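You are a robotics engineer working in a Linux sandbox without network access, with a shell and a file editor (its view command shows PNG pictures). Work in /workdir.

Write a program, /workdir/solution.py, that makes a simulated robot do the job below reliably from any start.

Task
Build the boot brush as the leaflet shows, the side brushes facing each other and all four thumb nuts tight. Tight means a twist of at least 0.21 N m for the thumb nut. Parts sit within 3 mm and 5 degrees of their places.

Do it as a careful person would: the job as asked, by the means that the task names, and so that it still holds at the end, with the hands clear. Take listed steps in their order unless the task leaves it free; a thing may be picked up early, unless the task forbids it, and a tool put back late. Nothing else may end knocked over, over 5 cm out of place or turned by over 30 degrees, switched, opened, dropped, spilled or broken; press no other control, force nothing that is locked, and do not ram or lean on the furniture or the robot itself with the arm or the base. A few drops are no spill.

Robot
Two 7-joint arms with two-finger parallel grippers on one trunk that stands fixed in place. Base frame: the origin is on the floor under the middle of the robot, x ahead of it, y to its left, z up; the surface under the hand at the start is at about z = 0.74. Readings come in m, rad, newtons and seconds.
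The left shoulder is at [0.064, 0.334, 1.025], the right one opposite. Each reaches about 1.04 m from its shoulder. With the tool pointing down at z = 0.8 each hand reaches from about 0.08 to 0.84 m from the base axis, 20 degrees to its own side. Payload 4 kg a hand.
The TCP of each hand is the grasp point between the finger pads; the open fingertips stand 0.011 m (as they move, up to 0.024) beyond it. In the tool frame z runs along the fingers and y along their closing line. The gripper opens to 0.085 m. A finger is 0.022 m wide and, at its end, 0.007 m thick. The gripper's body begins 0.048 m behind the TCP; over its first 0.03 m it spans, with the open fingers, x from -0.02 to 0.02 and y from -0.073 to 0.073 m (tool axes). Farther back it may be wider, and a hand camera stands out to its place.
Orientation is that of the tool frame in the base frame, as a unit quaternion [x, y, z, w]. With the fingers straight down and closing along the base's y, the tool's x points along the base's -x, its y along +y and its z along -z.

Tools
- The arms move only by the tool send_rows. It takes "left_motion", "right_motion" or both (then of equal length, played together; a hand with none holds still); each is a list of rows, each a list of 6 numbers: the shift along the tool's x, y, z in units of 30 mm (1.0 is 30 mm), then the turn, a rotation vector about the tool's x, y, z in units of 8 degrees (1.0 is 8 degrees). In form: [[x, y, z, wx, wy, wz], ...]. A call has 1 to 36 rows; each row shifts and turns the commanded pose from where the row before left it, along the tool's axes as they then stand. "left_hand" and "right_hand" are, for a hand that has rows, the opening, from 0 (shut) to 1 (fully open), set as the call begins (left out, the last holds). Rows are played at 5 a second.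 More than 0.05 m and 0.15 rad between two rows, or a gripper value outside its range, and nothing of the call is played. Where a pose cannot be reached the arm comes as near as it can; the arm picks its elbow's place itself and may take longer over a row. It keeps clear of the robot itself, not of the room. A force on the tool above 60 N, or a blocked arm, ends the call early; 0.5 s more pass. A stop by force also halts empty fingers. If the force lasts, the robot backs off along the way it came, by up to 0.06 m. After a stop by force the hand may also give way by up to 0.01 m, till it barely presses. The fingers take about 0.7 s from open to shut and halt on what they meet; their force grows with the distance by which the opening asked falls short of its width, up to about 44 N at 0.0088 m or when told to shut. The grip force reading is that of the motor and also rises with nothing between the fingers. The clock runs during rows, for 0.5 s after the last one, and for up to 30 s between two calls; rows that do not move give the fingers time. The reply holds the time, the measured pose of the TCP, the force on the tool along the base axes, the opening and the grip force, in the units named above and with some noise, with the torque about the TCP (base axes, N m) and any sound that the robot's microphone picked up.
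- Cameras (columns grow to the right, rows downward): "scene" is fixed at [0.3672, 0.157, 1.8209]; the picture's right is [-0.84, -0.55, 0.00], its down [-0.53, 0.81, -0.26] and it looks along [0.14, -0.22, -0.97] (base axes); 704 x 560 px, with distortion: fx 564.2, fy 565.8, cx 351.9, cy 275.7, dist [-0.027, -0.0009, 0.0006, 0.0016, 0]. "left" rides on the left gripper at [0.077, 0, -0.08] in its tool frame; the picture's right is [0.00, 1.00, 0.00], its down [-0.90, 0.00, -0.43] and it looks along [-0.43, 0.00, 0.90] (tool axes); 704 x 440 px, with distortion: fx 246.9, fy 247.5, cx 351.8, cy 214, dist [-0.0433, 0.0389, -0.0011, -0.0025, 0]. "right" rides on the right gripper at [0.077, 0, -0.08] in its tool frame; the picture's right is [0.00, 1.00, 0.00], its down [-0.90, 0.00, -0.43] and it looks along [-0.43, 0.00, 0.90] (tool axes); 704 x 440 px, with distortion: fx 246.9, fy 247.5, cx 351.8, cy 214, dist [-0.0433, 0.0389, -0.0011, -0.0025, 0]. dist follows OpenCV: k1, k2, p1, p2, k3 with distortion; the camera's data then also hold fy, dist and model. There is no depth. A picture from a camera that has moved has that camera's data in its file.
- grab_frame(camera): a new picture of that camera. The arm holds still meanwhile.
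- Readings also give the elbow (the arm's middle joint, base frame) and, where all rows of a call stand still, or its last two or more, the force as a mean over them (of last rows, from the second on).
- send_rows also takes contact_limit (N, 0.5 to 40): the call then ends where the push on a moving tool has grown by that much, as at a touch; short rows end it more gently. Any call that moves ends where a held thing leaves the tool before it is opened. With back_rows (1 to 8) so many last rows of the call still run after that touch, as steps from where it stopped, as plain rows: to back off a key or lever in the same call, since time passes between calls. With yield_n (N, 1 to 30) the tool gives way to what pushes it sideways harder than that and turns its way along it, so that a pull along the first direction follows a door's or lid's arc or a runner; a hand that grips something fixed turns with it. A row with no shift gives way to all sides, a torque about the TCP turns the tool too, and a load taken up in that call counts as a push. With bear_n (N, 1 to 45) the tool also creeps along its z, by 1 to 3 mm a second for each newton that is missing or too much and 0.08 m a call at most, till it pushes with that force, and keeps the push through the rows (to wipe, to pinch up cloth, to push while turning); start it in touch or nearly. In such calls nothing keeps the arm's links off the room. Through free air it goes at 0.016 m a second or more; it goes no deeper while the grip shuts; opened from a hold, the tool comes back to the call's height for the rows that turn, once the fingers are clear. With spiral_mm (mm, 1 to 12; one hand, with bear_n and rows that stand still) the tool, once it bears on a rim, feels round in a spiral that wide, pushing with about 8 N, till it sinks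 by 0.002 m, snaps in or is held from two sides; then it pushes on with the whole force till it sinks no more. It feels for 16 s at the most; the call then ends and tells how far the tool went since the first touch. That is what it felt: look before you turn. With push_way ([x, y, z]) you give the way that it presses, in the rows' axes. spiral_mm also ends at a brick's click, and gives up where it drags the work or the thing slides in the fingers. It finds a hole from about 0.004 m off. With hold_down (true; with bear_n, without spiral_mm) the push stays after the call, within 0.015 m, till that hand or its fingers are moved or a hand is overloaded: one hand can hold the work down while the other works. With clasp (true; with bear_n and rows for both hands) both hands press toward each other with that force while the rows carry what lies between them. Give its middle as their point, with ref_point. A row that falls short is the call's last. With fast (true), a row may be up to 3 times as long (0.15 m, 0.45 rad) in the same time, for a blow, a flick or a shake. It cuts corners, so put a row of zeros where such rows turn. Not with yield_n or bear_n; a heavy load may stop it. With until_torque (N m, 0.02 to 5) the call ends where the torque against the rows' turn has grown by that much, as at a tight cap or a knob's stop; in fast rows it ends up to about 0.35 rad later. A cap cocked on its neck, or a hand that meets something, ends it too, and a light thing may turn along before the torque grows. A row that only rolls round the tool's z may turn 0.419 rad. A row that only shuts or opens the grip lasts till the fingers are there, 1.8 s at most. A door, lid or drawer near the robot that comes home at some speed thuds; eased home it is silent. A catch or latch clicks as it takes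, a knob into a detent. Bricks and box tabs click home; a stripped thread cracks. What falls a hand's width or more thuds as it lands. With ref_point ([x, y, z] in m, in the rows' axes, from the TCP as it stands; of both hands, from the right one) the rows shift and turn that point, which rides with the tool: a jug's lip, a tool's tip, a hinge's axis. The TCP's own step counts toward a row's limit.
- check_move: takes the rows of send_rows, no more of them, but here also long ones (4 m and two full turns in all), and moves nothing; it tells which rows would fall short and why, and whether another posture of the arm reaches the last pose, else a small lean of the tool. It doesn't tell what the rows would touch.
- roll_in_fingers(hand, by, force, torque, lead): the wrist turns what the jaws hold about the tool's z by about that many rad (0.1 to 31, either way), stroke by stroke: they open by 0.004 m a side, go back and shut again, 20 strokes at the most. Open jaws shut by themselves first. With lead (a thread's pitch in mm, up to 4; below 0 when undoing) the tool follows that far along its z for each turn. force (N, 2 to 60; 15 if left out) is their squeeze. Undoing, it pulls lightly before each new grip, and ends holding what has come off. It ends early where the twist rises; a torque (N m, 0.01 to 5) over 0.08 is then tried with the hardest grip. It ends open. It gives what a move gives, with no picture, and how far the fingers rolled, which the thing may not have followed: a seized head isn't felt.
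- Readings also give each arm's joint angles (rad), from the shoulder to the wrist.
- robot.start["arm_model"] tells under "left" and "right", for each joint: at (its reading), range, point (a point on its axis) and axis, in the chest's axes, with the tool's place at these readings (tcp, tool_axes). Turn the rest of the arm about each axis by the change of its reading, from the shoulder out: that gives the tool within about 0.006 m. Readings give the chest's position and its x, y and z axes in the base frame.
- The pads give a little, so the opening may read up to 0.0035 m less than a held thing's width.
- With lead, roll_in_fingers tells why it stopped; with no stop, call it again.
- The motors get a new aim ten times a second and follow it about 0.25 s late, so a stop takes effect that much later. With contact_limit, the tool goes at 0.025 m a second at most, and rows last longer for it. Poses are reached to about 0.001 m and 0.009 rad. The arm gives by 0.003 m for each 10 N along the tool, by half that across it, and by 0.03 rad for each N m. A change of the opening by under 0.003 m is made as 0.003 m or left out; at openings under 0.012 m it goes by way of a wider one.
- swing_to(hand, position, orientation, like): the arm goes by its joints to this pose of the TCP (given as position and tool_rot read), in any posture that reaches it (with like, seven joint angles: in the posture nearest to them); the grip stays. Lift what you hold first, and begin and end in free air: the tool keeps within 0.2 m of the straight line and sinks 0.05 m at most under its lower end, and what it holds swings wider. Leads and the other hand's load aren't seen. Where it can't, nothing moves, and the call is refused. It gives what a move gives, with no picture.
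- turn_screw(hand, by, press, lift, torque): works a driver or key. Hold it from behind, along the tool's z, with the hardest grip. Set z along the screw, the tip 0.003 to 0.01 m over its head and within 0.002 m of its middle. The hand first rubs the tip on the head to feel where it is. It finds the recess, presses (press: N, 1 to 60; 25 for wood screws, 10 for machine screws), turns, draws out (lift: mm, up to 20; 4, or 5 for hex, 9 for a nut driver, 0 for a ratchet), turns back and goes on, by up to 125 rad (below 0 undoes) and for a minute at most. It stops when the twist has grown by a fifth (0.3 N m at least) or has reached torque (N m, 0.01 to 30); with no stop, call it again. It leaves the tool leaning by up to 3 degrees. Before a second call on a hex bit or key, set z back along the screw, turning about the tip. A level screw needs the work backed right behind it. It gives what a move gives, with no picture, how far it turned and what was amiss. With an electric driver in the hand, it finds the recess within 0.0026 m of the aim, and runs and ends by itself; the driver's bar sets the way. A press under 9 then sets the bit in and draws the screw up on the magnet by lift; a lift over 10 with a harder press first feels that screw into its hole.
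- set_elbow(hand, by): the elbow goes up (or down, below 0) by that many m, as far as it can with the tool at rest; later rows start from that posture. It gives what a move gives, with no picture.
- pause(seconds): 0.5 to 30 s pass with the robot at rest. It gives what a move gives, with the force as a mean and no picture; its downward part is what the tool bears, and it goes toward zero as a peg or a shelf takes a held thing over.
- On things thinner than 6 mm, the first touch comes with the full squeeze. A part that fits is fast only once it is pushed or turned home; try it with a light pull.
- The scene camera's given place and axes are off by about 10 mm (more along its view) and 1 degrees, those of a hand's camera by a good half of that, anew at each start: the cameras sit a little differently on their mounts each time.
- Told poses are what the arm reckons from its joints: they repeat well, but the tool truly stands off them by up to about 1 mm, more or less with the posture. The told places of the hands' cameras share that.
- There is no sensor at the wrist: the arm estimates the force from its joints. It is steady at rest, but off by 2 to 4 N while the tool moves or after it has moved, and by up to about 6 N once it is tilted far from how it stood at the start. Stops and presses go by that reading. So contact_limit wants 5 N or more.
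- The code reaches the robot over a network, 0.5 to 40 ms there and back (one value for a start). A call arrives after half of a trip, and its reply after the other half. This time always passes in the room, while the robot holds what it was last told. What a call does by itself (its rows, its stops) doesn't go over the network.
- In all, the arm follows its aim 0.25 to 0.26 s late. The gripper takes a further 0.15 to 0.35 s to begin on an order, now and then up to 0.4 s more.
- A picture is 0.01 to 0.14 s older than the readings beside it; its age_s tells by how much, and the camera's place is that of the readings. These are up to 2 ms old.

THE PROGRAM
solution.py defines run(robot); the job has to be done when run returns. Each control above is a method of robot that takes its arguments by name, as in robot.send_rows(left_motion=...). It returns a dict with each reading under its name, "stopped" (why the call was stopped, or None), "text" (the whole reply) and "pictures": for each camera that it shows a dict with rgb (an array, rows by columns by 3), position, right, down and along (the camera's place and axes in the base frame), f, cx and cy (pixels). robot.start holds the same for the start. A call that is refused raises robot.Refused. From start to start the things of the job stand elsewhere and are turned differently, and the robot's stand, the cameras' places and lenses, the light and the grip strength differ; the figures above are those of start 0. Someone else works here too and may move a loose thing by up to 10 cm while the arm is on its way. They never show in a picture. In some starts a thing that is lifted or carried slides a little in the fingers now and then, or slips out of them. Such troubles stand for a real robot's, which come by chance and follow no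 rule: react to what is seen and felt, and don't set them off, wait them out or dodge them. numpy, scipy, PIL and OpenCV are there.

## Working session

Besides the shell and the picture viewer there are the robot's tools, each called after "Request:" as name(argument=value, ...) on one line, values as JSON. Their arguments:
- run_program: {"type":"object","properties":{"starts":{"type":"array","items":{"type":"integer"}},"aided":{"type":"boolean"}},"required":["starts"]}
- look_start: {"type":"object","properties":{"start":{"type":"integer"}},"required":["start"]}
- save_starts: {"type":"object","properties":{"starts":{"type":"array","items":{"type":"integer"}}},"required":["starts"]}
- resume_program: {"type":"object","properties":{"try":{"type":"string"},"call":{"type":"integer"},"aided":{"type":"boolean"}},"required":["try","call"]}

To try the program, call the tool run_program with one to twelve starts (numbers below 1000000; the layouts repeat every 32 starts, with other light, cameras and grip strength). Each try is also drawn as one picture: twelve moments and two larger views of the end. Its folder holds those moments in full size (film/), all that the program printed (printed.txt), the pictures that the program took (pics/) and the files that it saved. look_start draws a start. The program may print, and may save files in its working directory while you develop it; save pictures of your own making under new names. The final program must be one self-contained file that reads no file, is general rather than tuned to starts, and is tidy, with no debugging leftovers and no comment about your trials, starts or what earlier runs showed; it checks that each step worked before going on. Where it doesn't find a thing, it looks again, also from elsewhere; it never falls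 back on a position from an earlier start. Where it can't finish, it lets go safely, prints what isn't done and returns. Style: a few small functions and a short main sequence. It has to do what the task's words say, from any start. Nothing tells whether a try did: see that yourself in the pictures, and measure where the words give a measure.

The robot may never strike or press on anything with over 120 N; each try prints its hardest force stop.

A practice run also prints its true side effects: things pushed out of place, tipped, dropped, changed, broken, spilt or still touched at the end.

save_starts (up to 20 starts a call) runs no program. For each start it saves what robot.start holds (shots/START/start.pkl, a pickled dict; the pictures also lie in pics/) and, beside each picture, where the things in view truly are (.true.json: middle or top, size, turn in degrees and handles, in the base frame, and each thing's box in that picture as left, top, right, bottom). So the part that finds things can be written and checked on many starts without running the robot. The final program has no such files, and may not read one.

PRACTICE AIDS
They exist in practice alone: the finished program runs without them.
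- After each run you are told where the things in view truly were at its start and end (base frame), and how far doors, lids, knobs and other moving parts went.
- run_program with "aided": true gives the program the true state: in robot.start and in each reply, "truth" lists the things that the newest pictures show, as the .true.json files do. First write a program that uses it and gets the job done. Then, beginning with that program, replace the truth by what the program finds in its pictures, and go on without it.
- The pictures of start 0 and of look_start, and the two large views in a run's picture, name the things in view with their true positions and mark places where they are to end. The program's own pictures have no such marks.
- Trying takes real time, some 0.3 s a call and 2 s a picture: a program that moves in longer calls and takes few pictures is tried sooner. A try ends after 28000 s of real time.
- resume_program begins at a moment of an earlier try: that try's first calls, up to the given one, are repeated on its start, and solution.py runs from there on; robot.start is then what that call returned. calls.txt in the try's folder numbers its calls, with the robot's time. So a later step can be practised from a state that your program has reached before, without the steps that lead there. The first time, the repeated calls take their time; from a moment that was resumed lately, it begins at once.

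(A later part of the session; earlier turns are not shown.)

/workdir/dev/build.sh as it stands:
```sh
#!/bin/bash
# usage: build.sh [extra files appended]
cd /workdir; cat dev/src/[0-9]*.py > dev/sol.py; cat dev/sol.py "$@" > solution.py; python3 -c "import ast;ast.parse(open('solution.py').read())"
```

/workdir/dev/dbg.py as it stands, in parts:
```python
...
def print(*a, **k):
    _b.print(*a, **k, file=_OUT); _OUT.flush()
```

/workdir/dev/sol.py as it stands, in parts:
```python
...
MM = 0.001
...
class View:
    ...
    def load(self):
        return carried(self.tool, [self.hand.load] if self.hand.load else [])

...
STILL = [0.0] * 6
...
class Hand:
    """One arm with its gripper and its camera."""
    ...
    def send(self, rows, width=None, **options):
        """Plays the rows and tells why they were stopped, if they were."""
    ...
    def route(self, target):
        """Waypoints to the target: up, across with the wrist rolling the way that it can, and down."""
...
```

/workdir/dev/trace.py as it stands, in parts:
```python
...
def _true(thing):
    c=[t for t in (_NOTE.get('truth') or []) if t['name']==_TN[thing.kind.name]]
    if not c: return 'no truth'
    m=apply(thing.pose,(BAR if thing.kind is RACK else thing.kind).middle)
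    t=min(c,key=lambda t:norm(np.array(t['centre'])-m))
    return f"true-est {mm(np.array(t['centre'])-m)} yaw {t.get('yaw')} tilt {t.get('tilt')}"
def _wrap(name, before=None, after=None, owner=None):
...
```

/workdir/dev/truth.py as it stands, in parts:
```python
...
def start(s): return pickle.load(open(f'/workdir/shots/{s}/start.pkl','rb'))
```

```bash
cd /workdir/dev; cat > drop2.py <<'E'
# ---- development only: lets parts go on purpose to exercise the recovery
_RNG=[None]; _DROPS=[]; _FRESH=[False]
_P={'sole brush':.12,'mud bar':.6,'spacer':.25,'side brush':.35,'thumb nut':.25}
_travel=Hand.travel
def _dropping(self,target,width=None):
    if _RNG[0] is None: _RNG[0]=np.random.default_rng(int(self.robot.start['pictures']['left']['f']*1000)+SEED)
    rng=_RNG[0]
    if self.load and _FRESH[0]:
        _FRESH[0]=False; name=self.load.kind.name
        if rng.random()<_P[name]*0.3**_DROPS.count(name):
            _DROPS.append(name)
            rows=self.rows(self.route(target),25*MM); cut=min(int(rng.integers(3,8) if rng.random()<.55 else rng.uniform(.3,1)*len(rows)),len(rows)-1)
            print("DROP",name,cut,len(rows))
            self.send(rows[:cut]); load,self.load=self.load,None
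            self.send(rows[cut:cut+3]+[STILL]*3,self.width+8*MM)
            self.load=load; self.send([STILL]*5,0)
    return _travel(self,target,width)
Hand.travel=_dropping
_take=take
def take(bench,plan):
    _take(bench,plan); _FRESH[0]=True
def tighten(bench,number): return True
SEED=1
E
bash build.sh dev/dbg.py dev/drop2.py dev/trace.py
```

```text
(no output)
```

Request:
run_program(starts=[330,340,345,346,347,352,353,354,355,356,357,358], aided=true)

```text
start 330: the program ran to its end; ended at 1783 s after 816 calls; force stops 0; side effects: none; picture: runs/031_start330/film.png
truly, at the start (base frame, m): boot brush base middle [0.63, 0.089, 0.79], turned -1.0 degrees; sole brush middle [0.434, 0.43, 0.759], turned -160.0 degrees; sole brush middle [0.577, 0.386, 0.759], turned -164.0 degrees; sole brush middle [0.837, 0.353, 0.759], turned -68.0 degrees; mud bar middle [0.68, 0.368, 0.771], turned -86.0 degrees; side brush middle [0.564, 0.273, 0.76], turned 94.0 degrees; side brush middle [0.663, -0.142, 0.76], turned 84.0 degrees; post spacer middle [0.423, -0.064, 0.757], turned 121.0 degrees; post spacer middle [0.675, -0.3, 0.757], turned 164.0 degrees; post spacer middle [0.508, -0.289, 0.757], turned 84.0 degrees; post spacer middle [0.385, -0.004, 0.757], turned -119.0 degrees; thumb nut middle [0.539, -0.401, 0.748], turned -105.0 degrees; thumb nut middle [0.481, -0.177, 0.748], turned -17.0 degrees; thumb nut middle [0.578, -0.32, 0.748], turned -71.0 degrees; thumb nut middle [0.521, -0.122, 0.748], turned 91.0 degrees; bar block middle [0.68, 0.368, 0.753], turned 4.0 degrees
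truly, at the end (base frame, m): boot brush base middle [0.6, 0.097, 0.79], turned 0.0 degrees; sole brush middle [0.601, 0.053, 0.773], turned -180.0 degrees; sole brush middle [0.6, 0.115, 0.773], turned 180.0 degrees; sole brush middle [0.6, 0.177, 0.773], turned 1.0 degrees; mud bar middle [0.6, 0.002, 0.777], turned 0.0 degrees; side brush middle [0.685, 0.109, 0.809], turned -180.0 degrees; side brush middle [0.515, 0.109, 0.809], turned 0.0 degrees; post spacer middle [0.499, 0.168, 0.772], turned 166.0 degrees; post spacer middle [0.5, 0.048, 0.771], turned 180.0 degrees; post spacer middle [0.7, 0.049, 0.772], turned -133.0 degrees; thumb nut middle [0.7, 0.169, 0.845], turned 57.0 degrees; thumb nut middle [0.5, 0.048, 0.845], turned -16.0 degrees; thumb nut middle [0.5, 0.168, 0.845], turned 89.0 degrees; thumb nut middle [0.7, 0.049, 0.845], turned 105.0 degrees; bar block middle [0.68, 0.368, 0.753], turned 4.0 degrees

start 340: the program ran to its end; ended at 795 s after 384 calls; force stops 0; side effects: none; picture: runs/031_start340/film.png
truly, at the start (base frame, m): boot brush base middle [0.545, -0.014, 0.79], turned -89.0 degrees; sole brush middle [0.722, 0.03, 0.759], turned 94.0 degrees; sole brush middle [0.514, 0.322, 0.759], turned -106.0 degrees; sole brush middle [0.604, 0.316, 0.759], turned 81.0 degrees; mud bar middle [0.697, 0.31, 0.771], turned -74.0 degrees; side brush middle [0.451, 0.197, 0.76], turned -104.0 degrees; side brush middle [0.556, -0.19, 0.76], turned -88.0 degrees; post spacer middle [0.384, 0.082, 0.757], turned 103.0 degrees; post spacer middle [0.479, -0.334, 0.757], turned 19.0 degrees; post spacer middle [0.706, -0.193, 0.757], turned -149.0 degrees; post spacer middle [0.612, -0.342, 0.757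], turned 137.0 degrees; thumb nut middle [0.668, -0.333, 0.748], turned 110.0 degrees; thumb nut middle [0.695, -0.136, 0.748], turned -4.0 degrees; thumb nut middle [0.581, -0.495, 0.748], turned -10.0 degrees; thumb nut middle [0.589, -0.268, 0.748], turned 22.0 degrees; bar block middle [0.697, 0.31, 0.753], turned 16.0 degrees
truly, at the end (base frame, m): boot brush base middle [0.545, -0.014, 0.79], turned -89.0 degrees; sole brush middle [0.626, -0.012, 0.773], turned -89.0 degrees; sole brush middle [0.564, -0.014, 0.773], turned 91.0 degrees; sole brush middle [0.501, -0.016, 0.773], turned 92.0 degrees; mud bar middle [0.45, -0.016, 0.777], turned -89.0 degrees; side brush middle [0.559, -0.099, 0.809], turned 91.0 degrees; side brush middle [0.555, 0.072, 0.809], turned -89.0 degrees; post spacer middle [0.498, -0.115, 0.772], turned 60.0 degrees; post spacer middle [0.615, 0.088, 0.772], turned 19.0 degrees; post spacer middle [0.619, -0.112, 0.772], turned -132.0 degrees; post spacer middle [0.494, 0.085, 0.771], turned -153.0 degrees; thumb nut middle [0.494, 0.085, 0.845], turned 127.0 degrees; thumb nut middle [0.614, 0.088, 0.845], turned 11.0 degrees; thumb nut middle [0.499, -0.115, 0.845], turned 4.0 degrees; thumb nut middle [0.619, -0.112, 0.845], turned 23.0 degrees; bar block middle [0.697, 0.31, 0.753], turned 16.0 degrees

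start 345: the program ran to its end; ended at 1280 s after 559 calls; force stops 0; side effects: none; picture: runs/031_start345/film.png
truly, at the start (base frame, m): boot brush base middle [0.548, 0.05, 0.79], turned -90.0 degrees; sole brush middle [0.457, 0.42, 0.759], turned 1.0 degrees; sole brush middle [0.809, 0.326, 0.759], turned 118.0 degrees; sole brush middle [0.731, 0.097, 0.759], turned -73.0 degrees; mud bar middle [0.635, 0.353, 0.771], turned -74.0 degrees; side brush middle [0.509, 0.248, 0.76], turned -89.0 degrees; side brush middle [0.564, -0.198, 0.76], turned 12.0 degrees; post spacer middle [0.441, -0.3, 0.757], turned -45.0 degrees; post spacer middle [0.408, -0.394, 0.757], turned -172.0 degrees; post spacer middle [0.744, -0.075, 0.757], turned -30.0 degrees; post spacer middle [0.379, -0.176, 0.757], turned -73.0 degrees; thumb nut middle [0.666, -0.277, 0.748], turned 73.0 degrees; thumb nut middle [0.597, -0.351, 0.748], turned 55.0 degrees; thumb nut middle [0.39, 0.033, 0.748], turned -134.0 degrees; thumb nut middle [0.812, -0.284, 0.748], turned -138.0 degrees; bar block middle [0.635, 0.353, 0.753], turned 16.0 degrees
truly, at the end (base frame, m): boot brush base middle [0.548, 0.05, 0.79], turned -90.0 degrees; sole brush middle [0.567, 0.05, 0.773], turned -90.0 degrees; sole brush middle [0.629, 0.05, 0.773], turned 90.0 degrees; sole brush middle [0.504, 0.05, 0.773], turned -90.0 degrees; mud bar middle [0.453, 0.05, 0.777], turned -90.0 degrees; side brush middle [0.56, 0.136, 0.809], turned -90.0 degrees; side brush middle [0.561, -0.035, 0.809], turned 90.0 degrees; post spacer middle [0.62, -0.05, 0.771], turned -15.0 degrees; post spacer middle [0.5, 0.151, 0.771], turned -76.0 degrees; post spacer middle [0.62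, 0.15, 0.772], turned 23.0 degrees; post spacer middle [0.5, -0.05, 0.771], turned -57.0 degrees; thumb nut middle [0.5, 0.15, 0.845], turned 88.0 degrees; thumb nut middle [0.5, -0.05, 0.845], turned 73.0 degrees; thumb nut middle [0.62, -0.05, 0.845], turned -135.0 degrees; thumb nut middle [0.62, 0.15, 0.845], turned -30.0 degrees; bar block middle [0.635, 0.353, 0.753], turned 16.0 degrees

start 346: the program ran to its end; ended at 1020 s after 445 calls; force stops 0; side effects: none; picture: runs/031_start346/film.png
truly, at the start (base frame, m): boot brush base middle [0.577, -0.032, 0.79], turned -8.0 degrees; sole brush middle [0.554, 0.305, 0.759], turned -114.0 degrees; sole brush middle [0.419, 0.239, 0.759], turned -121.0 degrees; sole brush middle [0.586, 0.168, 0.759], turned -50.0 degrees; mud bar middle [0.713, 0.221, 0.771], turned -118.0 degrees; side brush middle [0.544, 0.424, 0.76], turned 99.0 degrees; side brush middle [0.563, -0.24, 0.76], turned -95.0 degrees; post spacer middle [0.605, -0.311, 0.757], turned -136.0 degrees; post spacer middle [0.416, -0.421, 0.757], turned -142.0 degrees; post spacer middle [0.78, -0.244, 0.757], turned -68.0 degrees; post spacer middle [0.397, -0.218, 0.757], turned 67.0 degrees; thumb nut middle [0.621, -0.449, 0.748], turned 136.0 degrees; thumb nut middle [0.491, -0.344, 0.748], turned 9.0 degrees; thumb nut middle [0.473, -0.419, 0.748], turned 87.0 degrees; thumb nut middle [0.58, -0.381, 0.748], turned -8.0 degrees; bar block middle [0.713, 0.221, 0.753], turned -28.0 degrees
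truly, at the end (base frame, m): boot brush base middle [0.577, -0.032, 0.79], turned -8.0 degrees; sole brush middle [0.589, 0.047, 0.773], turned 172.0 degrees; sole brush middle [0.58, -0.014, 0.773], turned 172.0 degrees; sole brush middle [0.572, -0.076, 0.773], turned -8.0 degrees; mud bar middle [0.565, -0.127, 0.777], turned 172.0 degrees; side brush middle [0.494, -0.008, 0.809], turned -8.0 degrees; side brush middle [0.663, -0.032, 0.809], turned 172.0 degrees; post spacer middle [0.488, 0.053, 0.772], turned -143.0 degrees; post spacer middle [0.669, -0.094, 0.772], turned -117.0 degrees; post spacer middle [0.686, 0.025, 0.771], turned -31.0 degrees; post spacer middle [0.472, -0.066, 0.772], turned 90.0 degrees; thumb nut middle [0.67, -0.094, 0.845], turned 143.0 degrees; thumb nut middle [0.471, -0.066, 0.845], turned 31.0 degrees; thumb nut middle [0.501, -0.099, 0.787], turned 146.0 degrees; thumb nut middle [0.686, 0.025, 0.845], turned -4.0 degrees

start 347: the program ran to its end; ended at 1076 s after 492 calls; force stops 0; side effects: none; picture: runs/031_start347/film.png
truly, at the start (base frame, m): boot brush base middle [0.596, 0.049, 0.79], turned -91.0 degrees; sole brush middle [0.443, 0.222, 0.759], turned -96.0 degrees; sole brush middle [0.474, 0.4, 0.759], turned -60.0 degrees; sole brush middle [0.824, 0.074, 0.759], turned -138.0 degrees; mud bar middle [0.793, 0.327, 0.771], turned -120.0 degrees; side brush middle [0.632, 0.378, 0.76], turned 53.0 degrees; side brush middle [0.669, -0.272, 0.76], turned -174.0 degrees; post spacer middle [0.87, -0.269, 0.757], turned -81.0 degrees; post spacer middle [0.445, -0.337, 0.757], turned 165.0 degrees; post spacer middle [0.465, -0.383, 0.757], turned 85.0 degrees; post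 spacer middle [0.494, -0.191, 0.757], turned -127.0 degrees; thumb nut middle [0.455, -0.257, 0.748], turned -180.0 degrees; thumb nut middle [0.546, -0.167, 0.748], turned 23.0 degrees; thumb nut middle [0.518, -0.388, 0.748], turned 51.0 degrees; thumb nut middle [0.596, -0.357, 0.748], turned -39.0 degrees
truly, at the end (base frame, m): boot brush base middle [0.596, 0.049, 0.79], turned -91.0 degrees; sole brush middle [0.615, 0.049, 0.773], turned -90.0 degrees; sole brush middle [0.553, 0.049, 0.773], turned -91.0 degrees; sole brush middle [0.677, 0.047, 0.773], turned 89.0 degrees; mud bar middle [0.501, 0.051, 0.777], turned -91.0 degrees; side brush middle [0.607, -0.037, 0.809], turned 89.0 degrees; side brush middle [0.609, 0.134, 0.809], turned -91.0 degrees; post spacer middle [0.67, 0.148, 0.772], turned -99.0 degrees; post spacer middle [0.667, -0.053, 0.771], turned 149.0 degrees; post spacer middle [0.55, 0.15, 0.772], turned 144.0 degrees; post spacer middle [0.547, -0.05, 0.772], turned -114.0 degrees; thumb nut middle [0.67, 0.147, 0.845], turned -165.0 degrees; thumb nut middle [0.55, 0.149, 0.845], turned 36.0 degrees; thumb nut middle [0.546, -0.051, 0.845], turned 76.0 degrees; thumb nut middle [0.666, -0.053, 0.845], turned -28.0 degrees

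start 352: the program ran to its end; ended at 896 s after 436 calls; force stops 0; side effects: none; picture: runs/031_start352/film.png
truly, at the start (base frame, m): boot brush base middle [0.501, -0.104, 0.79], turned -89.0 degrees; sole brush middle [0.426, 0.263, 0.759], turned -88.0 degrees; sole brush middle [0.708, 0.025, 0.759], turned -165.0 degrees; sole brush middle [0.641, 0.133, 0.759], turned -108.0 degrees; mud bar middle [0.741, 0.193, 0.771], turned -111.0 degrees; side brush middle [0.496, 0.092, 0.76], turned -90.0 degrees; side brush middle [0.661, -0.306, 0.76], turned -89.0 degrees; post spacer middle [0.544, -0.425, 0.757], turned 162.0 degrees; post spacer middle [0.435, -0.346, 0.757], turned -158.0 degrees; post spacer middle [0.489, -0.369, 0.757], turned 11.0 degrees; post spacer middle [0.618, -0.495, 0.757], turned 11.0 degrees; thumb nut middle [0.645, -0.438, 0.748], turned 176.0 degrees; thumb nut middle [0.787, -0.433, 0.748], turned -120.0 degrees; thumb nut middle [0.701, -0.514, 0.748], turned -31.0 degrees; thumb nut middle [0.419, -0.438, 0.748], turned 122.0 degrees; bar block middle [0.741, 0.193, 0.753], turned -21.0 degrees
truly, at the end (base frame, m): boot brush base middle [0.501, -0.104, 0.79], turned -89.0 degrees; sole brush middle [0.457, -0.105, 0.773], turned -89.0 degrees; sole brush middle [0.581, -0.103, 0.773], turned 91.0 degrees; sole brush middle [0.52, -0.104, 0.773], turned 91.0 degrees; mud bar middle [0.406, -0.106, 0.777], turned 91.0 degrees; side brush middle [0.514, -0.189, 0.809], turned 91.0 degrees; side brush middle [0.511, -0.018, 0.809], turned -89.0 degrees; post spacer middle [0.571, -0.003, 0.772], turned 177.0 degrees; post spacer middle [0.45, -0.005, 0.771], turned -126.0 degrees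; post spacer middle [0.574, -0.203, 0.772], turned 28.0 degrees; post spacer middle [0.454, -0.204, 0.771], turned 28.0 degrees; thumb nut middle [0.451, -0.005, 0.845], turned -166.0 degrees; thumb nut middle [0.571, -0.003, 0.845], turned -73.0 degrees; thumb nut middle [0.454, -0.205, 0.845], turned -16.0 degrees; thumb nut middle [0.574, -0.203, 0.845], turned 179.0 degrees

start 353: the program ran to its end; ended at 340 s after 170 calls; force stops 0; side effects: none; picture: runs/031_start353/film.png
truly, at the start (base frame, m): boot brush base middle [0.579, 0.044, 0.79], turned -170.0 degrees; sole brush middle [0.549, 0.392, 0.759], turned -133.0 degrees; sole brush middle [0.46, 0.334, 0.759], turned 86.0 degrees; sole brush middle [0.675, 0.372, 0.759], turned -84.0 degrees; mud bar middle [0.822, 0.322, 0.771], turned -102.0 degrees; side brush middle [0.618, 0.254, 0.76], turned -99.0 degrees; side brush middle [0.603, -0.192, 0.76], turned 176.0 degrees; post spacer middle [0.776, -0.233, 0.757], turned -127.0 degrees; post spacer middle [0.772, -0.122, 0.757], turned 114.0 degrees; post spacer middle [0.769, 0.059, 0.757], turned -134.0 degrees; post spacer middle [0.538, -0.339, 0.757], turned 162.0 degrees; thumb nut middle [0.764, -0.287, 0.748], turned -141.0 degrees; thumb nut middle [0.47, -0.367, 0.748], turned 120.0 degrees; thumb nut middle [0.685, -0.207, 0.748], turned 100.0 degrees; thumb nut middle [0.633, -0.355, 0.748], turned -60.0 degrees
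truly, at the end (base frame, m): boot brush base middle [0.569, 0.042, 0.79], turned -171.0 degrees; sole brush middle [0.563, 0.085, 0.773], turned -171.0 degrees; sole brush middle [0.572, 0.023, 0.773], turned -171.0 degrees; sole brush middle [0.582, -0.038, 0.773], turned 9.0 degrees; mud bar middle [0.862, 0.307, 0.747], turned -113.0 degrees; side brush middle [0.618, 0.254, 0.76], turned -99.0 degrees; side brush middle [0.603, -0.192, 0.76], turned 176.0 degrees; post spacer middle [0.776, -0.233, 0.757], turned -127.0 degrees; post spacer middle [0.772, -0.122, 0.757], turned 114.0 degrees; post spacer middle [0.769, 0.059, 0.757], turned -134.0 degrees; post spacer middle [0.538, -0.339, 0.757], turned 162.0 degrees; thumb nut middle [0.764, -0.287, 0.748], turned -141.0 degrees; thumb nut middle [0.47, -0.367, 0.748], turned 120.0 degrees; thumb nut middle [0.685, -0.207, 0.748], turned 100.0 degrees; thumb nut middle [0.633, -0.355, 0.748], turned -60.0 degrees

start 354: the program ran to its end; ended at 905 s after 440 calls; force stops 0; side effects: none; picture: runs/031_start354/film.png
truly, at the start (base frame, m): boot brush base middle [0.633, 0.089, 0.79], turned 178.0 degrees; sole brush middle [0.435, 0.457, 0.759], turned -89.0 degrees; sole brush middle [0.431, 0.149, 0.759], turned 57.0 degrees; sole brush middle [0.585, 0.419, 0.759], turned 123.0 degrees; mud bar middle [0.708, 0.403, 0.771], turned -61.0 degrees; side brush middle [0.471, 0.313, 0.76], turned -88.0 degrees; side brush middle [0.482, -0.152, 0.76], turned -28.0 degrees; post spacer middle [0.532, -0.349, 0.757], turned 116.0 degrees; post spacer middle [0.492, -0.289, 0.757], turned -20.0 degrees; post spacer middle [0.384, -0.068, 0.757], turned -11.0 degrees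; post spacer middle [0.626, -0.167, 0.757], turned 65.0 degrees; thumb nut middle [0.669, -0.222, 0.748], turned 58.0 degrees; thumb nut middle [0.655, -0.379, 0.748], turned -158.0 degrees; thumb nut middle [0.668, -0.325, 0.748], turned 75.0 degrees; thumb nut middle [0.377, -0.257, 0.748], turned -98.0 degrees
truly, at the end (base frame, m): boot brush base middle [0.602, 0.132, 0.79], turned 177.0 degrees; sole brush middle [0.605, 0.175, 0.773], turned -2.0 degrees; sole brush middle [0.598, 0.052, 0.773], turned -3.0 degrees; sole brush middle [0.602, 0.113, 0.773], turned 178.0 degrees; mud bar middle [0.607, 0.227, 0.777], turned -3.0 degrees; side brush middle [0.687, 0.116, 0.809], turned 177.0 degrees; side brush middle [0.517, 0.125, 0.809], turned -3.0 degrees; post spacer middle [0.504, 0.186, 0.771], turned 172.0 degrees; post spacer middle [0.499, 0.065, 0.771], turned 6.0 degrees; post spacer middle [0.704, 0.176, 0.772], turned 15.0 degrees; post spacer middle [0.698, 0.056, 0.772], turned 78.0 degrees; thumb nut middle [0.504, 0.185, 0.845], turned 87.0 degrees; thumb nut middle [0.698, 0.056, 0.845], turned -99.0 degrees; thumb nut middle [0.499, 0.065, 0.845], turned 87.0 degrees; thumb nut middle [0.704, 0.176, 0.845], turned 126.0 degrees; bar block middle [0.705, 0.401, 0.753], turned 27.0 degrees

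start 355: the program ran to its end; ended at 1072 s after 498 calls; force stops 0; side effects: none; picture: runs/031_start355/film.png
truly, at the start (base frame, m): boot brush base middle [0.599, -0.05, 0.79], turned -90.0 degrees; sole brush middle [0.48, 0.319, 0.759], turned 139.0 degrees; sole brush middle [0.472, 0.184, 0.759], turned -68.0 degrees; sole brush middle [0.704, 0.263, 0.759], turned 92.0 degrees; mud bar middle [0.815, 0.185, 0.771], turned -60.0 degrees; side brush middle [0.667, 0.144, 0.76], turned 78.0 degrees; side brush middle [0.612, -0.312, 0.76], turned -170.0 degrees; post spacer middle [0.795, -0.086, 0.757], turned -132.0 degrees; post spacer middle [0.441, -0.327, 0.757], turned -39.0 degrees; post spacer middle [0.498, -0.472, 0.757], turned -73.0 degrees; post spacer middle [0.513, -0.415, 0.757], turned -168.0 degrees; thumb nut middle [0.47, -0.25, 0.748], turned 38.0 degrees; thumb nut middle [0.778, -0.358, 0.748], turned -123.0 degrees; thumb nut middle [0.571, -0.525, 0.748], turned -34.0 degrees; thumb nut middle [0.735, -0.232, 0.748], turned 94.0 degrees
truly, at the end (base frame, m): boot brush base middle [0.599, -0.05, 0.79], turned -90.0 degrees; sole brush middle [0.556, -0.05, 0.773], turned 90.0 degrees; sole brush middle [0.617, -0.05, 0.773], turned -90.0 degrees; sole brush middle [0.679, -0.05, 0.773], turned -90.0 degrees; mud bar middle [0.503, -0.05, 0.777], turned -90.0 degrees; side brush middle [0.611, 0.036, 0.809], turned -90.0 degrees; side brush middle [0.611, -0.135, 0.809], turned 90.0 degrees; post spacer middle [0.67, 0.05, 0.772], turned -130.0 degrees; post spacer middle [0.55, 0.05, 0.772], turned -25.0 degrees; post spacer middle [0.55, -0.15, 0.771], turned -15.0 degrees; post spacer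 middle [0.67, -0.15, 0.771], turned -108.0 degrees; thumb nut middle [0.55, 0.05, 0.845], turned 54.0 degrees; thumb nut middle [0.67, 0.05, 0.845], turned -137.0 degrees; thumb nut middle [0.55, -0.15, 0.845], turned -19.0 degrees; thumb nut middle [0.67, -0.15, 0.845], turned 49.0 degrees

start 356: the program ran to its end; ended at 1029 s after 490 calls; force stops 0; side effects: none; picture: runs/031_start356/film.png
truly, at the start (base frame, m): boot brush base middle [0.552, -0.039, 0.79], turned -174.0 degrees; sole brush middle [0.475, 0.303, 0.759], turned 60.0 degrees; sole brush middle [0.676, 0.278, 0.759], turned -93.0 degrees; sole brush middle [0.782, 0.064, 0.759], turned -164.0 degrees; mud bar middle [0.772, 0.194, 0.771], turned -68.0 degrees; side brush middle [0.61, 0.158, 0.76], turned -98.0 degrees; side brush middle [0.63, -0.23, 0.76], turned -82.0 degrees; post spacer middle [0.572, -0.3, 0.757], turned 58.0 degrees; post spacer middle [0.82, -0.185, 0.757], turned 165.0 degrees; post spacer middle [0.463, -0.235, 0.757], turned 156.0 degrees; post spacer middle [0.412, -0.239, 0.757], turned -16.0 degrees; thumb nut middle [0.757, -0.149, 0.748], turned 112.0 degrees; thumb nut middle [0.641, -0.368, 0.748], turned -71.0 degrees; thumb nut middle [0.787, -0.358, 0.748], turned -179.0 degrees; thumb nut middle [0.716, -0.444, 0.748], turned 122.0 degrees
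truly, at the end (base frame, m): boot brush base middle [0.552, -0.039, 0.79], turned -174.0 degrees; sole brush middle [0.555, -0.057, 0.773], turned 6.0 degrees; sole brush middle [0.548, 0.004, 0.773], turned 6.0 degrees; sole brush middle [0.561, -0.119, 0.773], turned -174.0 degrees; mud bar middle [0.542, 0.057, 0.777], turned 6.0 degrees; side brush middle [0.638, -0.042, 0.809], turned -174.0 degrees; side brush middle [0.469, -0.059, 0.809], turned 6.0 degrees; post spacer middle [0.46, -0.12, 0.771], turned 50.0 degrees; post spacer middle [0.659, -0.099, 0.772], turned 111.0 degrees; post spacer middle [0.447, -0.001, 0.771], turned 179.0 degrees; thumb nut middle [0.46, -0.12, 0.845], turned 129.0 degrees; thumb nut middle [0.646, 0.02, 0.845], turned -50.0 degrees; thumb nut middle [0.659, -0.099, 0.845], turned -144.0 degrees; thumb nut middle [0.447, -0.001, 0.845], turned 159.0 degrees

start 357: the program ran to its end; ended at 924 s after 447 calls; force stops 0; side effects: none; picture: runs/031_start357/film.png
truly, at the start (base frame, m): boot brush base middle [0.548, 0.033, 0.79], turned -83.0 degrees; sole brush middle [0.413, 0.359, 0.759], turned 112.0 degrees; sole brush middle [0.529, 0.39, 0.759], turned -92.0 degrees; sole brush middle [0.71, 0.237, 0.759], turned -163.0 degrees; mud bar middle [0.614, 0.412, 0.771], turned -62.0 degrees; side brush middle [0.524, 0.232, 0.76], turned -86.0 degrees; side brush middle [0.559, -0.159, 0.76], turned -94.0 degrees; post spacer middle [0.754, -0.397, 0.757], turned -141.0 degrees; post spacer middle [0.418, -0.166, 0.757], turned 140.0 degrees; post spacer middle [0.36, -0.048, 0.757], turned 180.0 degrees; post spacer middle [0.459, -0.246, 0.757], turned 112.0 degrees; thumb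 nut middle [0.742, -0.026, 0.748], turned -21.0 degrees; thumb nut middle [0.484, -0.424, 0.748], turned -10.0 degrees; thumb nut middle [0.571, -0.295, 0.748], turned 123.0 degrees; thumb nut middle [0.836, -0.252, 0.748], turned -171.0 degrees
truly, at the end (base frame, m): boot brush base middle [0.548, 0.033, 0.79], turned -83.0 degrees; sole brush middle [0.628, 0.042, 0.773], turned 97.0 degrees; sole brush middle [0.505, 0.028, 0.773], turned -83.0 degrees; sole brush middle [0.566, 0.035, 0.773], turned 96.0 degrees; mud bar middle [0.453, 0.022, 0.777], turned -83.0 degrees; side brush middle [0.569, -0.05, 0.809], turned 97.0 degrees; side brush middle [0.549, 0.12, 0.809], turned -83.0 degrees; post spacer middle [0.607, 0.141, 0.772], turned -101.0 degrees; post spacer middle [0.487, 0.127, 0.771], turned 148.0 degrees; post spacer middle [0.63, -0.058, 0.771], turned 172.0 degrees; post spacer middle [0.511, -0.072, 0.771], turned 134.0 degrees; thumb nut middle [0.631, -0.057, 0.845], turned -30.0 degrees; thumb nut middle [0.511, -0.072, 0.845], turned -130.0 degrees; thumb nut middle [0.487, 0.127, 0.845], turned 144.0 degrees; thumb nut middle [0.607, 0.141, 0.845], turned -177.0 degrees; bar block middle [0.615, 0.412, 0.753], turned 29.0 degrees

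start 358: the program ran to its end; ended at 381 s after 178 calls; force stops 0; side effects: none; picture: runs/031_start358/film.png
truly, at the start (base frame, m): boot brush base middle [0.581, -0.162, 0.79], turned -106.0 degrees; sole brush middle [0.509, 0.125, 0.759], turned 170.0 degrees; sole brush middle [0.499, 0.253, 0.759], turned -138.0 degrees; sole brush middle [0.84, 0.191, 0.759], turned 66.0 degrees; mud bar middle [0.634, 0.225, 0.771], turned -108.0 degrees; side brush middle [0.685, 0.041, 0.76], turned -91.0 degrees; side brush middle [0.513, -0.368, 0.76], turned 83.0 degrees; post spacer middle [0.524, -0.485, 0.757], turned -80.0 degrees; post spacer middle [0.384, -0.438, 0.757], turned -154.0 degrees; post spacer middle [0.394, -0.371, 0.757], turned -160.0 degrees; post spacer middle [0.385, -0.321, 0.757], turned -134.0 degrees; thumb nut middle [0.743, -0.519, 0.748], turned -10.0 degrees; thumb nut middle [0.694, -0.385, 0.748], turned -70.0 degrees; thumb nut middle [0.437, -0.451, 0.748], turned 164.0 degrees; thumb nut middle [0.72, -0.601, 0.748], turned -169.0 degrees; bar block middle [0.634, 0.225, 0.753], turned -18.0 degrees
truly, at the end (base frame, m): boot brush base middle [0.581, -0.162, 0.79], turned -106.0 degrees; sole brush middle [0.6, -0.167, 0.773], turned -106.0 degrees; sole brush middle [0.54, -0.151, 0.773], turned 74.0 degrees; sole brush middle [0.659, -0.184, 0.773], turned 74.0 degrees; mud bar middle [0.458, -0.097, 0.742], turned 74.0 degrees; side brush middle [0.685, 0.041, 0.76], turned -91.0 degrees; side brush middle [0.513, -0.368, 0.76], turned 83.0 degrees; post spacer middle [0.524, -0.485, 0.757], turned -80.0 degrees; post spacer middle [0.384, -0.438, 0.757], turned -154.0 degrees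; post spacer middle [0.394, -0.371, 0.757], turned -160.0 degrees; post spacer middle [0.385, -0.321, 0.757], turned -134.0 degrees; thumb nut middle [0.743, -0.519, 0.748], turned -10.0 degrees; thumb nut middle [0.694, -0.385, 0.748], turned -70.0 degrees; thumb nut middle [0.437, -0.451, 0.748], turned 164.0 degrees; thumb nut middle [0.72, -0.601, 0.748], turned -169.0 degrees
```

```bash
cd /workdir; for f in runs/031_*/log.txt; do echo $f; grep -E "^(DROP|Setback|Not fitted|The boot|[A-Za-z]*Error|END)|locate|plan_meeting" $f | sed -E 's/true-est//; s/ +/ /g' | cut -c1-150 | uniq -c | sed -E 's/^ +1 //'; done
```

```text
runs/031_start330/log.txt
Setback: the sole brush does not go home.
Setback: the sole brush is not where it should be.
Setback: the sole brush does not keep still.
      7 Setback: the spacer is not where it should be.
Setback: no spacer is found that a hand can take.
DROP side brush 8 18
Setback: the side brush slipped out of the fingers.
 locate [v157 cpu6.4] side brush [611.23 -76.82 742.4 ] h-26.35 s12.21 foot -0.3 upright False [ 0.35 -0.09 0.98] yaw 64.0 tilt 14
Setback: the side brush slipped out of the fingers.
 locate [v167 cpu6.1] side brush [ 623.73 -126.5 753. ] h-16.94 s90.00 foot 0.0 upright False [ 0.1 -0.37 -0.5 ] yaw 77.0 tilt 90
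 plan_meeting [v169 cpu0.3] [506.31 -3.89 896.44] h-180.00 s46.92 giver [500.85 1.06 919.13] h-180.00 s133.08 taker [549.66 9.64 943.29] h0.00 s133.08
Setback: the thumb nut slipped out of the fingers.
 locate [v192 cpu3.2] thumb nut [ 768.24 -501.38 754.57] h35.23 s90.00 foot 0.0 upright False [-0.67 -0.21 0.43] yaw -65.0 tilt 90
 plan_meeting [v194 cpu0.0] [500.88 -7.28 916.21] h-113.02 s62.67 giver [497.96 -13.36 928.76] h-66.98 s117.33 taker [497.85 17.73 929.23] h180.00 s11
Setback: the thumb nut slipped out of the fingers.
 locate [v207 cpu2.6] thumb nut [ 606.08 -279.78 756.5 ] h-67.97 s180.00 foot 0.0 upright False [-0.08 -0.22 -0.25] yaw -173.0 tilt 180
 plan_meeting [v210 cpu0.2] [500. -8.25 957.68] h-0.00 s90.00 giver [499.88 -17.35 957.25] h-180.00 s90.00 taker [500. 20.1 957.68] h-0.00 s90.00
Setback: the thumb nut slipped out of the fingers.
 locate [v215 cpu2.7] thumb nut [425.12 -72.6 754.57] h-34.50 s90.00 foot 0.0 upright False [ 0.66 -0.65 0.43] yaw 178.0 tilt 90
Setback: the thumb nut is not where it should be.
The boot brush is built.
END sim 1782.8 real 1617.910076379776
runs/031_start340/log.txt
DROP mud bar 28 30
Setback: the mud bar slipped out of the fingers.
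 locate [v40 cpu7.6] mud bar [449.59 -15.25 745.73] h91.26 s0.21 foot 13.5 upright False [ 0.48 -0.66 0.27] yaw -89.0 tilt 0
DROP side brush 14 29
Setback: the side brush slipped out of the fingers.
 locate [v67 cpu4.6] side brush [557.64 95.23 769.38] h67.86 s21.45 foot -0.3 upright False [-0.12 -0.06 0.51] yaw 161.0 tilt 22
The boot brush is built.
END sim 795.0 real 938.2059144973755
runs/031_start345/log.txt
Setback: the sole brush slipped out of the fingers.
 locate [v35 cpu4.4] sole brush [ 466.12 -160.13 740. ] h120.40 s0.00 foot 0.0 upright True [-0.12 0.13 -0.5 ] yaw 120.0 tilt 0
Setback: the spacer slipped out of the fingers.
 locate [v67 cpu2.5] spacer [748.41 -71.2 751.05] h-176.13 s90.00 foot 0.0 upright False [ 0.55 -0.02 -0.05] yaw -69.0 tilt 90
DROP spacer 11 24
Setback: the spacer slipped out of the fingers.
 locate [v77 cpu2.5] spacer [474.85 45.99 754.05] h-144.79 s0.37 foot 14.0 upright False [ 0.06 -0.05 -0.25] yaw -3.0 tilt 180
DROP side brush 11 14
Setback: the side brush slipped out of the fingers.
 locate [v101 cpu4.5] side brush [545.15 141.14 821.78] h-179.93 s66.61 foot 44.3 upright False [-0.19 -0.03 0.58] yaw -90.0 tilt 66
 plan_meeting [v103 cpu0.4] [600. 24.4 916.11] h180.00 s45.00 giver [599.57 14.81 934.81] h-0.00 s135.00 taker [654. -9.64 929.64] h0.00 s135.00
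Setback: the thumb nut slipped out of the fingers.
 locate [v131 cpu3.6] thumb nut [663.24 -60.74 754.57] h44.03 s90.00 foot 0.0 upright False [ 0.09 -0.3 0.43] yaw -69.0 tilt 90
 plan_meeting [v133 cpu0.1] None
 plan_meeting [v136 cpu0.3] [501.51 5.83 914.37] h104.51 s46.92 giver [497.22 11.05 930.7 ] h-180.00 s133.08 taker [496.32 -14.21 933.73] h-75.49 s133
The boot brush is built.
END sim 1279.7 real 1437.0310516357422
runs/031_start346/log.txt
DROP mud bar 3 28
Setback: the mud bar slipped out of the fingers.
 locate [v37 cpu8.8] mud bar [716.57 322.16 744.46] h49.57 s85.71 foot -2.5 upright False [-0.23 -0.25 0.22] yaw -130.0 tilt 90
 plan_meeting [v39 cpu0.3] [600. 21.92 898.08] h0.00 s45.00 giver [575.69 11.41 931.41] h0.00 s135.00 taker [624.33 -12.89 932.89] h0.00 s135.00
DROP side brush 9 19
Setback: the side brush slipped out of the fingers.
 locate [v71 cpu6.6] side brush [ 483.2 -223.84 740. ] h-4.43 s0.00 foot 0.0 upright True [-0.32 -0.61 0. ] yaw 85.0 tilt 174
Setback: the thumb nut slipped out of the fingers.
 locate [v88 cpu3.3] thumb nut [ 471.84 -460. 756.5 ] h-149.46 s180.00 foot 0.0 upright False [-0.84 -0. -0.25] yaw -102.0 tilt 180
 plan_meeting [v90 cpu0.3] [500. -8.25 957.29] h-0.00 s90.00 giver [499.99 -17.05 957.25] h-180.00 s90.00 taker [500. 20.1 957.29] h-0.00 s90.00
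DROP thumb nut 23 28
Setback: the thumb nut slipped out of the fingers.
 locate [v95 cpu3.7] thumb nut [ 498.85 -105.83 790.83] h73.96 s113.18 foot 30.9 upright False [ 0.06 -0.46 -0.58] yaw 146.0 tilt 115
     14 Setback: no thumb nut is found that a hand can take.
Not fitted or not tight: thumb nut.
END sim 1020.0 real 1200.7670300006866
runs/031_start347/log.txt
Setback: the sole brush is not where it should be.
DROP mud bar 28 30
Setback: the mud bar slipped out of the fingers.
 locate [v45 cpu7.7] mud bar [500.89 56.03 760.41] h89.23 s11.59 foot 14.4 upright False [0.08 0.19 0.22] yaw -91.0 tilt 12
Setback: the mud bar does not go home.
DROP spacer 13 28
Setback: the spacer slipped out of the fingers.
 locate [v73 cpu3.3] spacer [ 524.76 -182.62 751.05] h174.47 s90.00 foot 0.0 upright False [ 0.06 0.25 -0.05] yaw -141.0 tilt 90
DROP side brush 24 30
Setback: the side brush slipped out of the fingers.
 locate [v93 cpu5.5] side brush [608.81 19.32 794.33] h-2.92 s6.22 foot 52.7 upright False [0.34 0.12 0.36] yaw 87.0 tilt 6
Setback: the side brush slipped out of the fingers.
 locate [v108 cpu5.7] side brush [ 683.45 -270.61 740. ] h96.17 s0.00 foot 0.0 upright True [-0.03 -0.83 0. ] yaw -174.0 tilt 6
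The boot brush is built.
END sim 1076.0 real 1161.128646850586
runs/031_start352/log.txt
DROP mud bar 3 32
Setback: the mud bar slipped out of the fingers.
 locate [v37 cpu9.2] mud bar [740.19 200.51 739.42] h66.74 s0.15 foot 7.2 upright False [-0.23 0.42 0.58] yaw -113.0 tilt 0
DROP side brush 14 30
Setback: the side brush slipped out of the fingers.
 locate [v71 cpu5.7] side brush [516.96 -9.13 771.69] h50.04 s23.81 foot -1.3 upright False [ 0.68 -1.12 0.04] yaw 145.0 tilt 24
DROP thumb nut 16 20
Setback: the thumb nut slipped out of the fingers.
 locate [v92 cpu3.9] thumb nut [ 447.94 -309.89 756.5 ] h-95.73 s180.00 foot 0.0 upright False [ 0.06 -0.11 -0.25] yaw -137.0 tilt 180
 plan_meeting [v94 cpu0.3] [500. -8.25 957.35] h-0.00 s90.00 giver [499.97 -16.75 957.25] h-180.00 s90.00 taker [500. 20.1 957.35] h-0.00 s90.00
The boot brush is built.
END sim 896.1 real 1071.5760471820831
runs/031_start353/log.txt
DROP mud bar 3 20
Setback: the mud bar slipped out of the fingers.
 locate [v39 cpu8.6] mud bar [889.79 295.51 741.78] h-113.59 s78.95 foot 0.5 upright False [ 0.05 -0.78 -0.72] yaw -113.0 tilt 103
     13 Setback: no mud bar is found that a hand can take.
Not fitted or not tight: mud bar, spacer, spacer, spacer, spacer, side brush, side brush, thumb nut, thumb nut, thumb nut, thumb nut.
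END sim 339.9 real 461.6393060684204
runs/031_start354/log.txt
DROP mud bar 3 22
Setback: the mud bar slipped out of the fingers.
 locate [v39 cpu8.3] mud bar [707.26 398.8 740. ] h116.88 s0.22 foot 7.9 upright False [-0.35 0.12 -0. ] yaw -63.0 tilt 0
DROP side brush 10 22
Setback: the side brush slipped out of the fingers.
 locate [v71 cpu6.6] side brush [493.75 -38.64 748.63] h-113.53 s9.09 foot -0.8 upright False [ 0.29 -0.12 0.53] yaw -23.0 tilt 9
DROP thumb nut 26 32
Setback: the thumb nut slipped out of the fingers.
 locate [v91 cpu4.2] thumb nut [432.93 153.6 740. ] h106.06 s0.00 foot 0.0 upright True [ 0.07 0.4 -0.25] yaw 128.0 tilt 0
The boot brush is built.
END sim 904.8 real 1054.7860891819
runs/031_start355/log.txt
Setback: the sole brush slipped out of the fingers.
 locate [v27 cpu5.1] sole brush [468.27 303.95 758. ] h127.71 s90.00 foot 0.0 upright False [ 0.16 -0.02 0. ] yaw 128.0 tilt 93
 plan_meeting [v29 cpu0.0] [602.91 13.52 906.26] h172.05 s45.19 giver [600.52 12.06 931.97] h-7.95 s134.88 taker [638.77 -11.82 929.3 ] h0.00 s134.88
Setback: the sole brush is not where it should be.
 locate [v43 cpu4.0] sole brush [723.2 344.26 740. ] h91.72 s0.00 foot 0.0 upright True [-0.2 -0.26 -0.5 ] yaw 92.0 tilt 0
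DROP side brush 14 29
Setback: the side brush slipped out of the fingers.
 locate [v85 cpu5.7] side brush [603.43 124.33 760.45] h-52.30 s86.30 foot -0.9 upright False [-0.42 0.05 0.86] yaw 90.0 tilt 86
 plan_meeting [v89 cpu0.3] [600. 3.89 895.6 ] h0.00 s45.00 giver [599.67 -1.1 918.9 ] h0.00 s135.00 taker [546. -9.64 929.64] h0.00 s135.00
DROP thumb nut 21 26
Setback: the thumb nut slipped out of the fingers.
 locate [v107 cpu3.6] thumb nut [572.18 11.51 825.08] h59.64 s2.14 foot 84.8 upright False [-0.03 0.76 0.68] yaw 92.0 tilt 2
The boot brush is built.
END sim 1071.8 real 1174.0334875583649
runs/031_start356/log.txt
DROP mud bar 17 18
Setback: the mud bar slipped out of the fingers.
 locate [v42 cpu7.5] mud bar [543.68 56.19 757.55] h6.06 s5.21 foot 19.4 upright False [0.11 0.4 0.58] yaw 6.0 tilt 5
DROP spacer 8 18
Setback: the spacer slipped out of the fingers.
 locate [v69 cpu3.1] spacer [ 732.36 -214.97 751.05] h24.04 s90.00 foot 0.0 upright False [ 0.49 -0.85 -0.05] yaw 160.0 tilt 90
 plan_meeting [v71 cpu0.1] None
Setback: the spacer is not where it should be.
 locate [v78 cpu3.0] spacer [453.3 114.82 751.05] h-94.99 s90.00 foot 0.0 upright False [-0.74 0.26 -0.05] yaw 30.0 tilt 90
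DROP side brush 15 19
Setback: the side brush slipped out of the fingers.
 locate [v93 cpu4.0] side brush [490.48 -90.64 782.49] h-85.06 s25.69 foot 35.9 upright False [ 0.11 -0.46 0.2 ] yaw 5.0 tilt 26
The boot brush is built.
END sim 1028.8 real 1194.303074836731
runs/031_start357/log.txt
DROP mud bar 28 30
Setback: the mud bar slipped out of the fingers.
 locate [v40 cpu6.8] mud bar [452.71 22.06 746.2 ] h96.87 s0.27 foot 14.2 upright False [ 0.43 -0.03 -0.2 ] yaw -83.0 tilt 0
DROP side brush 14 29
Setback: the side brush slipped out of the fingers.
 locate [v67 cpu5.1] side brush [500.26 148.93 809.04] h-93.88 s89.93 foot -1.5 upright False [0.18 0.42 0.13] yaw -94.0 tilt 90
 plan_meeting [v69 cpu0.3] [498.59 24.2 915.23] h-171.17 s47.81 giver [466.89 11.73 921.43] h-180.00 s132.19 taker [520.96 -5.92 940.99] h8.83 s132.19
DROP thumb nut 21 26
Setback: the thumb nut slipped out of the fingers.
 locate [v87 cpu3.4] thumb nut [ 513.47 -115.32 754.57] h-35.63 s90.00 foot 0.0 upright False [-0.05 0.21 0.43] yaw -17.0 tilt 90
The boot brush is built.
END sim 923.9 real 1044.3793654441833
runs/031_start358/log.txt
DROP mud bar 28 30
Setback: the mud bar slipped out of the fingers.
 locate [v42 cpu7.5] mud bar [427.76 -87.47 742. ] h73.91 s90.00 foot 0.0 upright False [ 0.46 -0.94 0. ] yaw 74.0 tilt 90
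     13 Setback: no mud bar is found that a hand can take.
Not fitted or not tight: mud bar, spacer, spacer, spacer, spacer, side brush, side brush, thumb nut, thumb nut, thumb nut, thumb nut.
END sim 380.6 real 522.0422732830048
```

```bash
cd /workdir; ls; ls dev dev/src; wc -l dev/src/*.py; ls runs | tail -15
```

```text
dev
pics
runs
shots
solution.py
start0
dev:
bad46.py
build.sh
corr0R.npy
dbg.py
drop.py
drop2.py
e1.py
e2.py
e3.py
e4.py
e5.py
e6.py
e7.py
e8.py
ed.py
ex.py
explib.py
fall.py
geo.py
mkset.py
mont.py
o.png
off.py
s256.py
short.py
sol.py
src
src_v1
src_v2
src_v3
stub.py
t1.py
t10.py
t11.py
t12.py
t13.py
t14.py
t15.py
t16.py
t17.py
t18.py
t19.py
t1b.py
t2.py
t20.py
t21.py
t22.py
t23.py
t24.py
t25.py
t26.py
t27.py
t28.py
t29.py
t3.py
t30.py
t31.py
t32.py
t33.py
t34.py
t35.py
t36.py
t37.py
t38.py
t39.py
t4.py
t40.py
t41.py
t42.py
t43.py
t44.py
t45.py
t46.py
t47.py
t48.py
t5.py
t50.py
t51.py
t52.py
t53.py
t6.py
t60.py
t61.py
t62.py
t63.py
t64.py
t65.py
t66.py
t67.py
t68.py
t69.py
t7.py
t70.py
t8.py
t9.py
trace.py
truth.py

dev/src:
10_geometry.py
20_shapes.py
25_maps.py
30_vision.py
35_strays.py
40_arm.py
50_plan.py
60_bench.py
70_job.py
   90 dev/src/10_geometry.py
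  228 dev/src/20_shapes.py
   39 dev/src/25_maps.py
  371 dev/src/30_vision.py
  154 dev/src/35_strays.py
  195 dev/src/40_arm.py
  193 dev/src/50_plan.py
  192 dev/src/60_bench.py
  421 dev/src/70_job.py
 1883 total
030_start349
030_start350
030_start351
031_start330
031_start340
031_start345
031_start346
031_start347
031_start352
031_start353
031_start354
031_start355
031_start356
031_start357
031_start358
```

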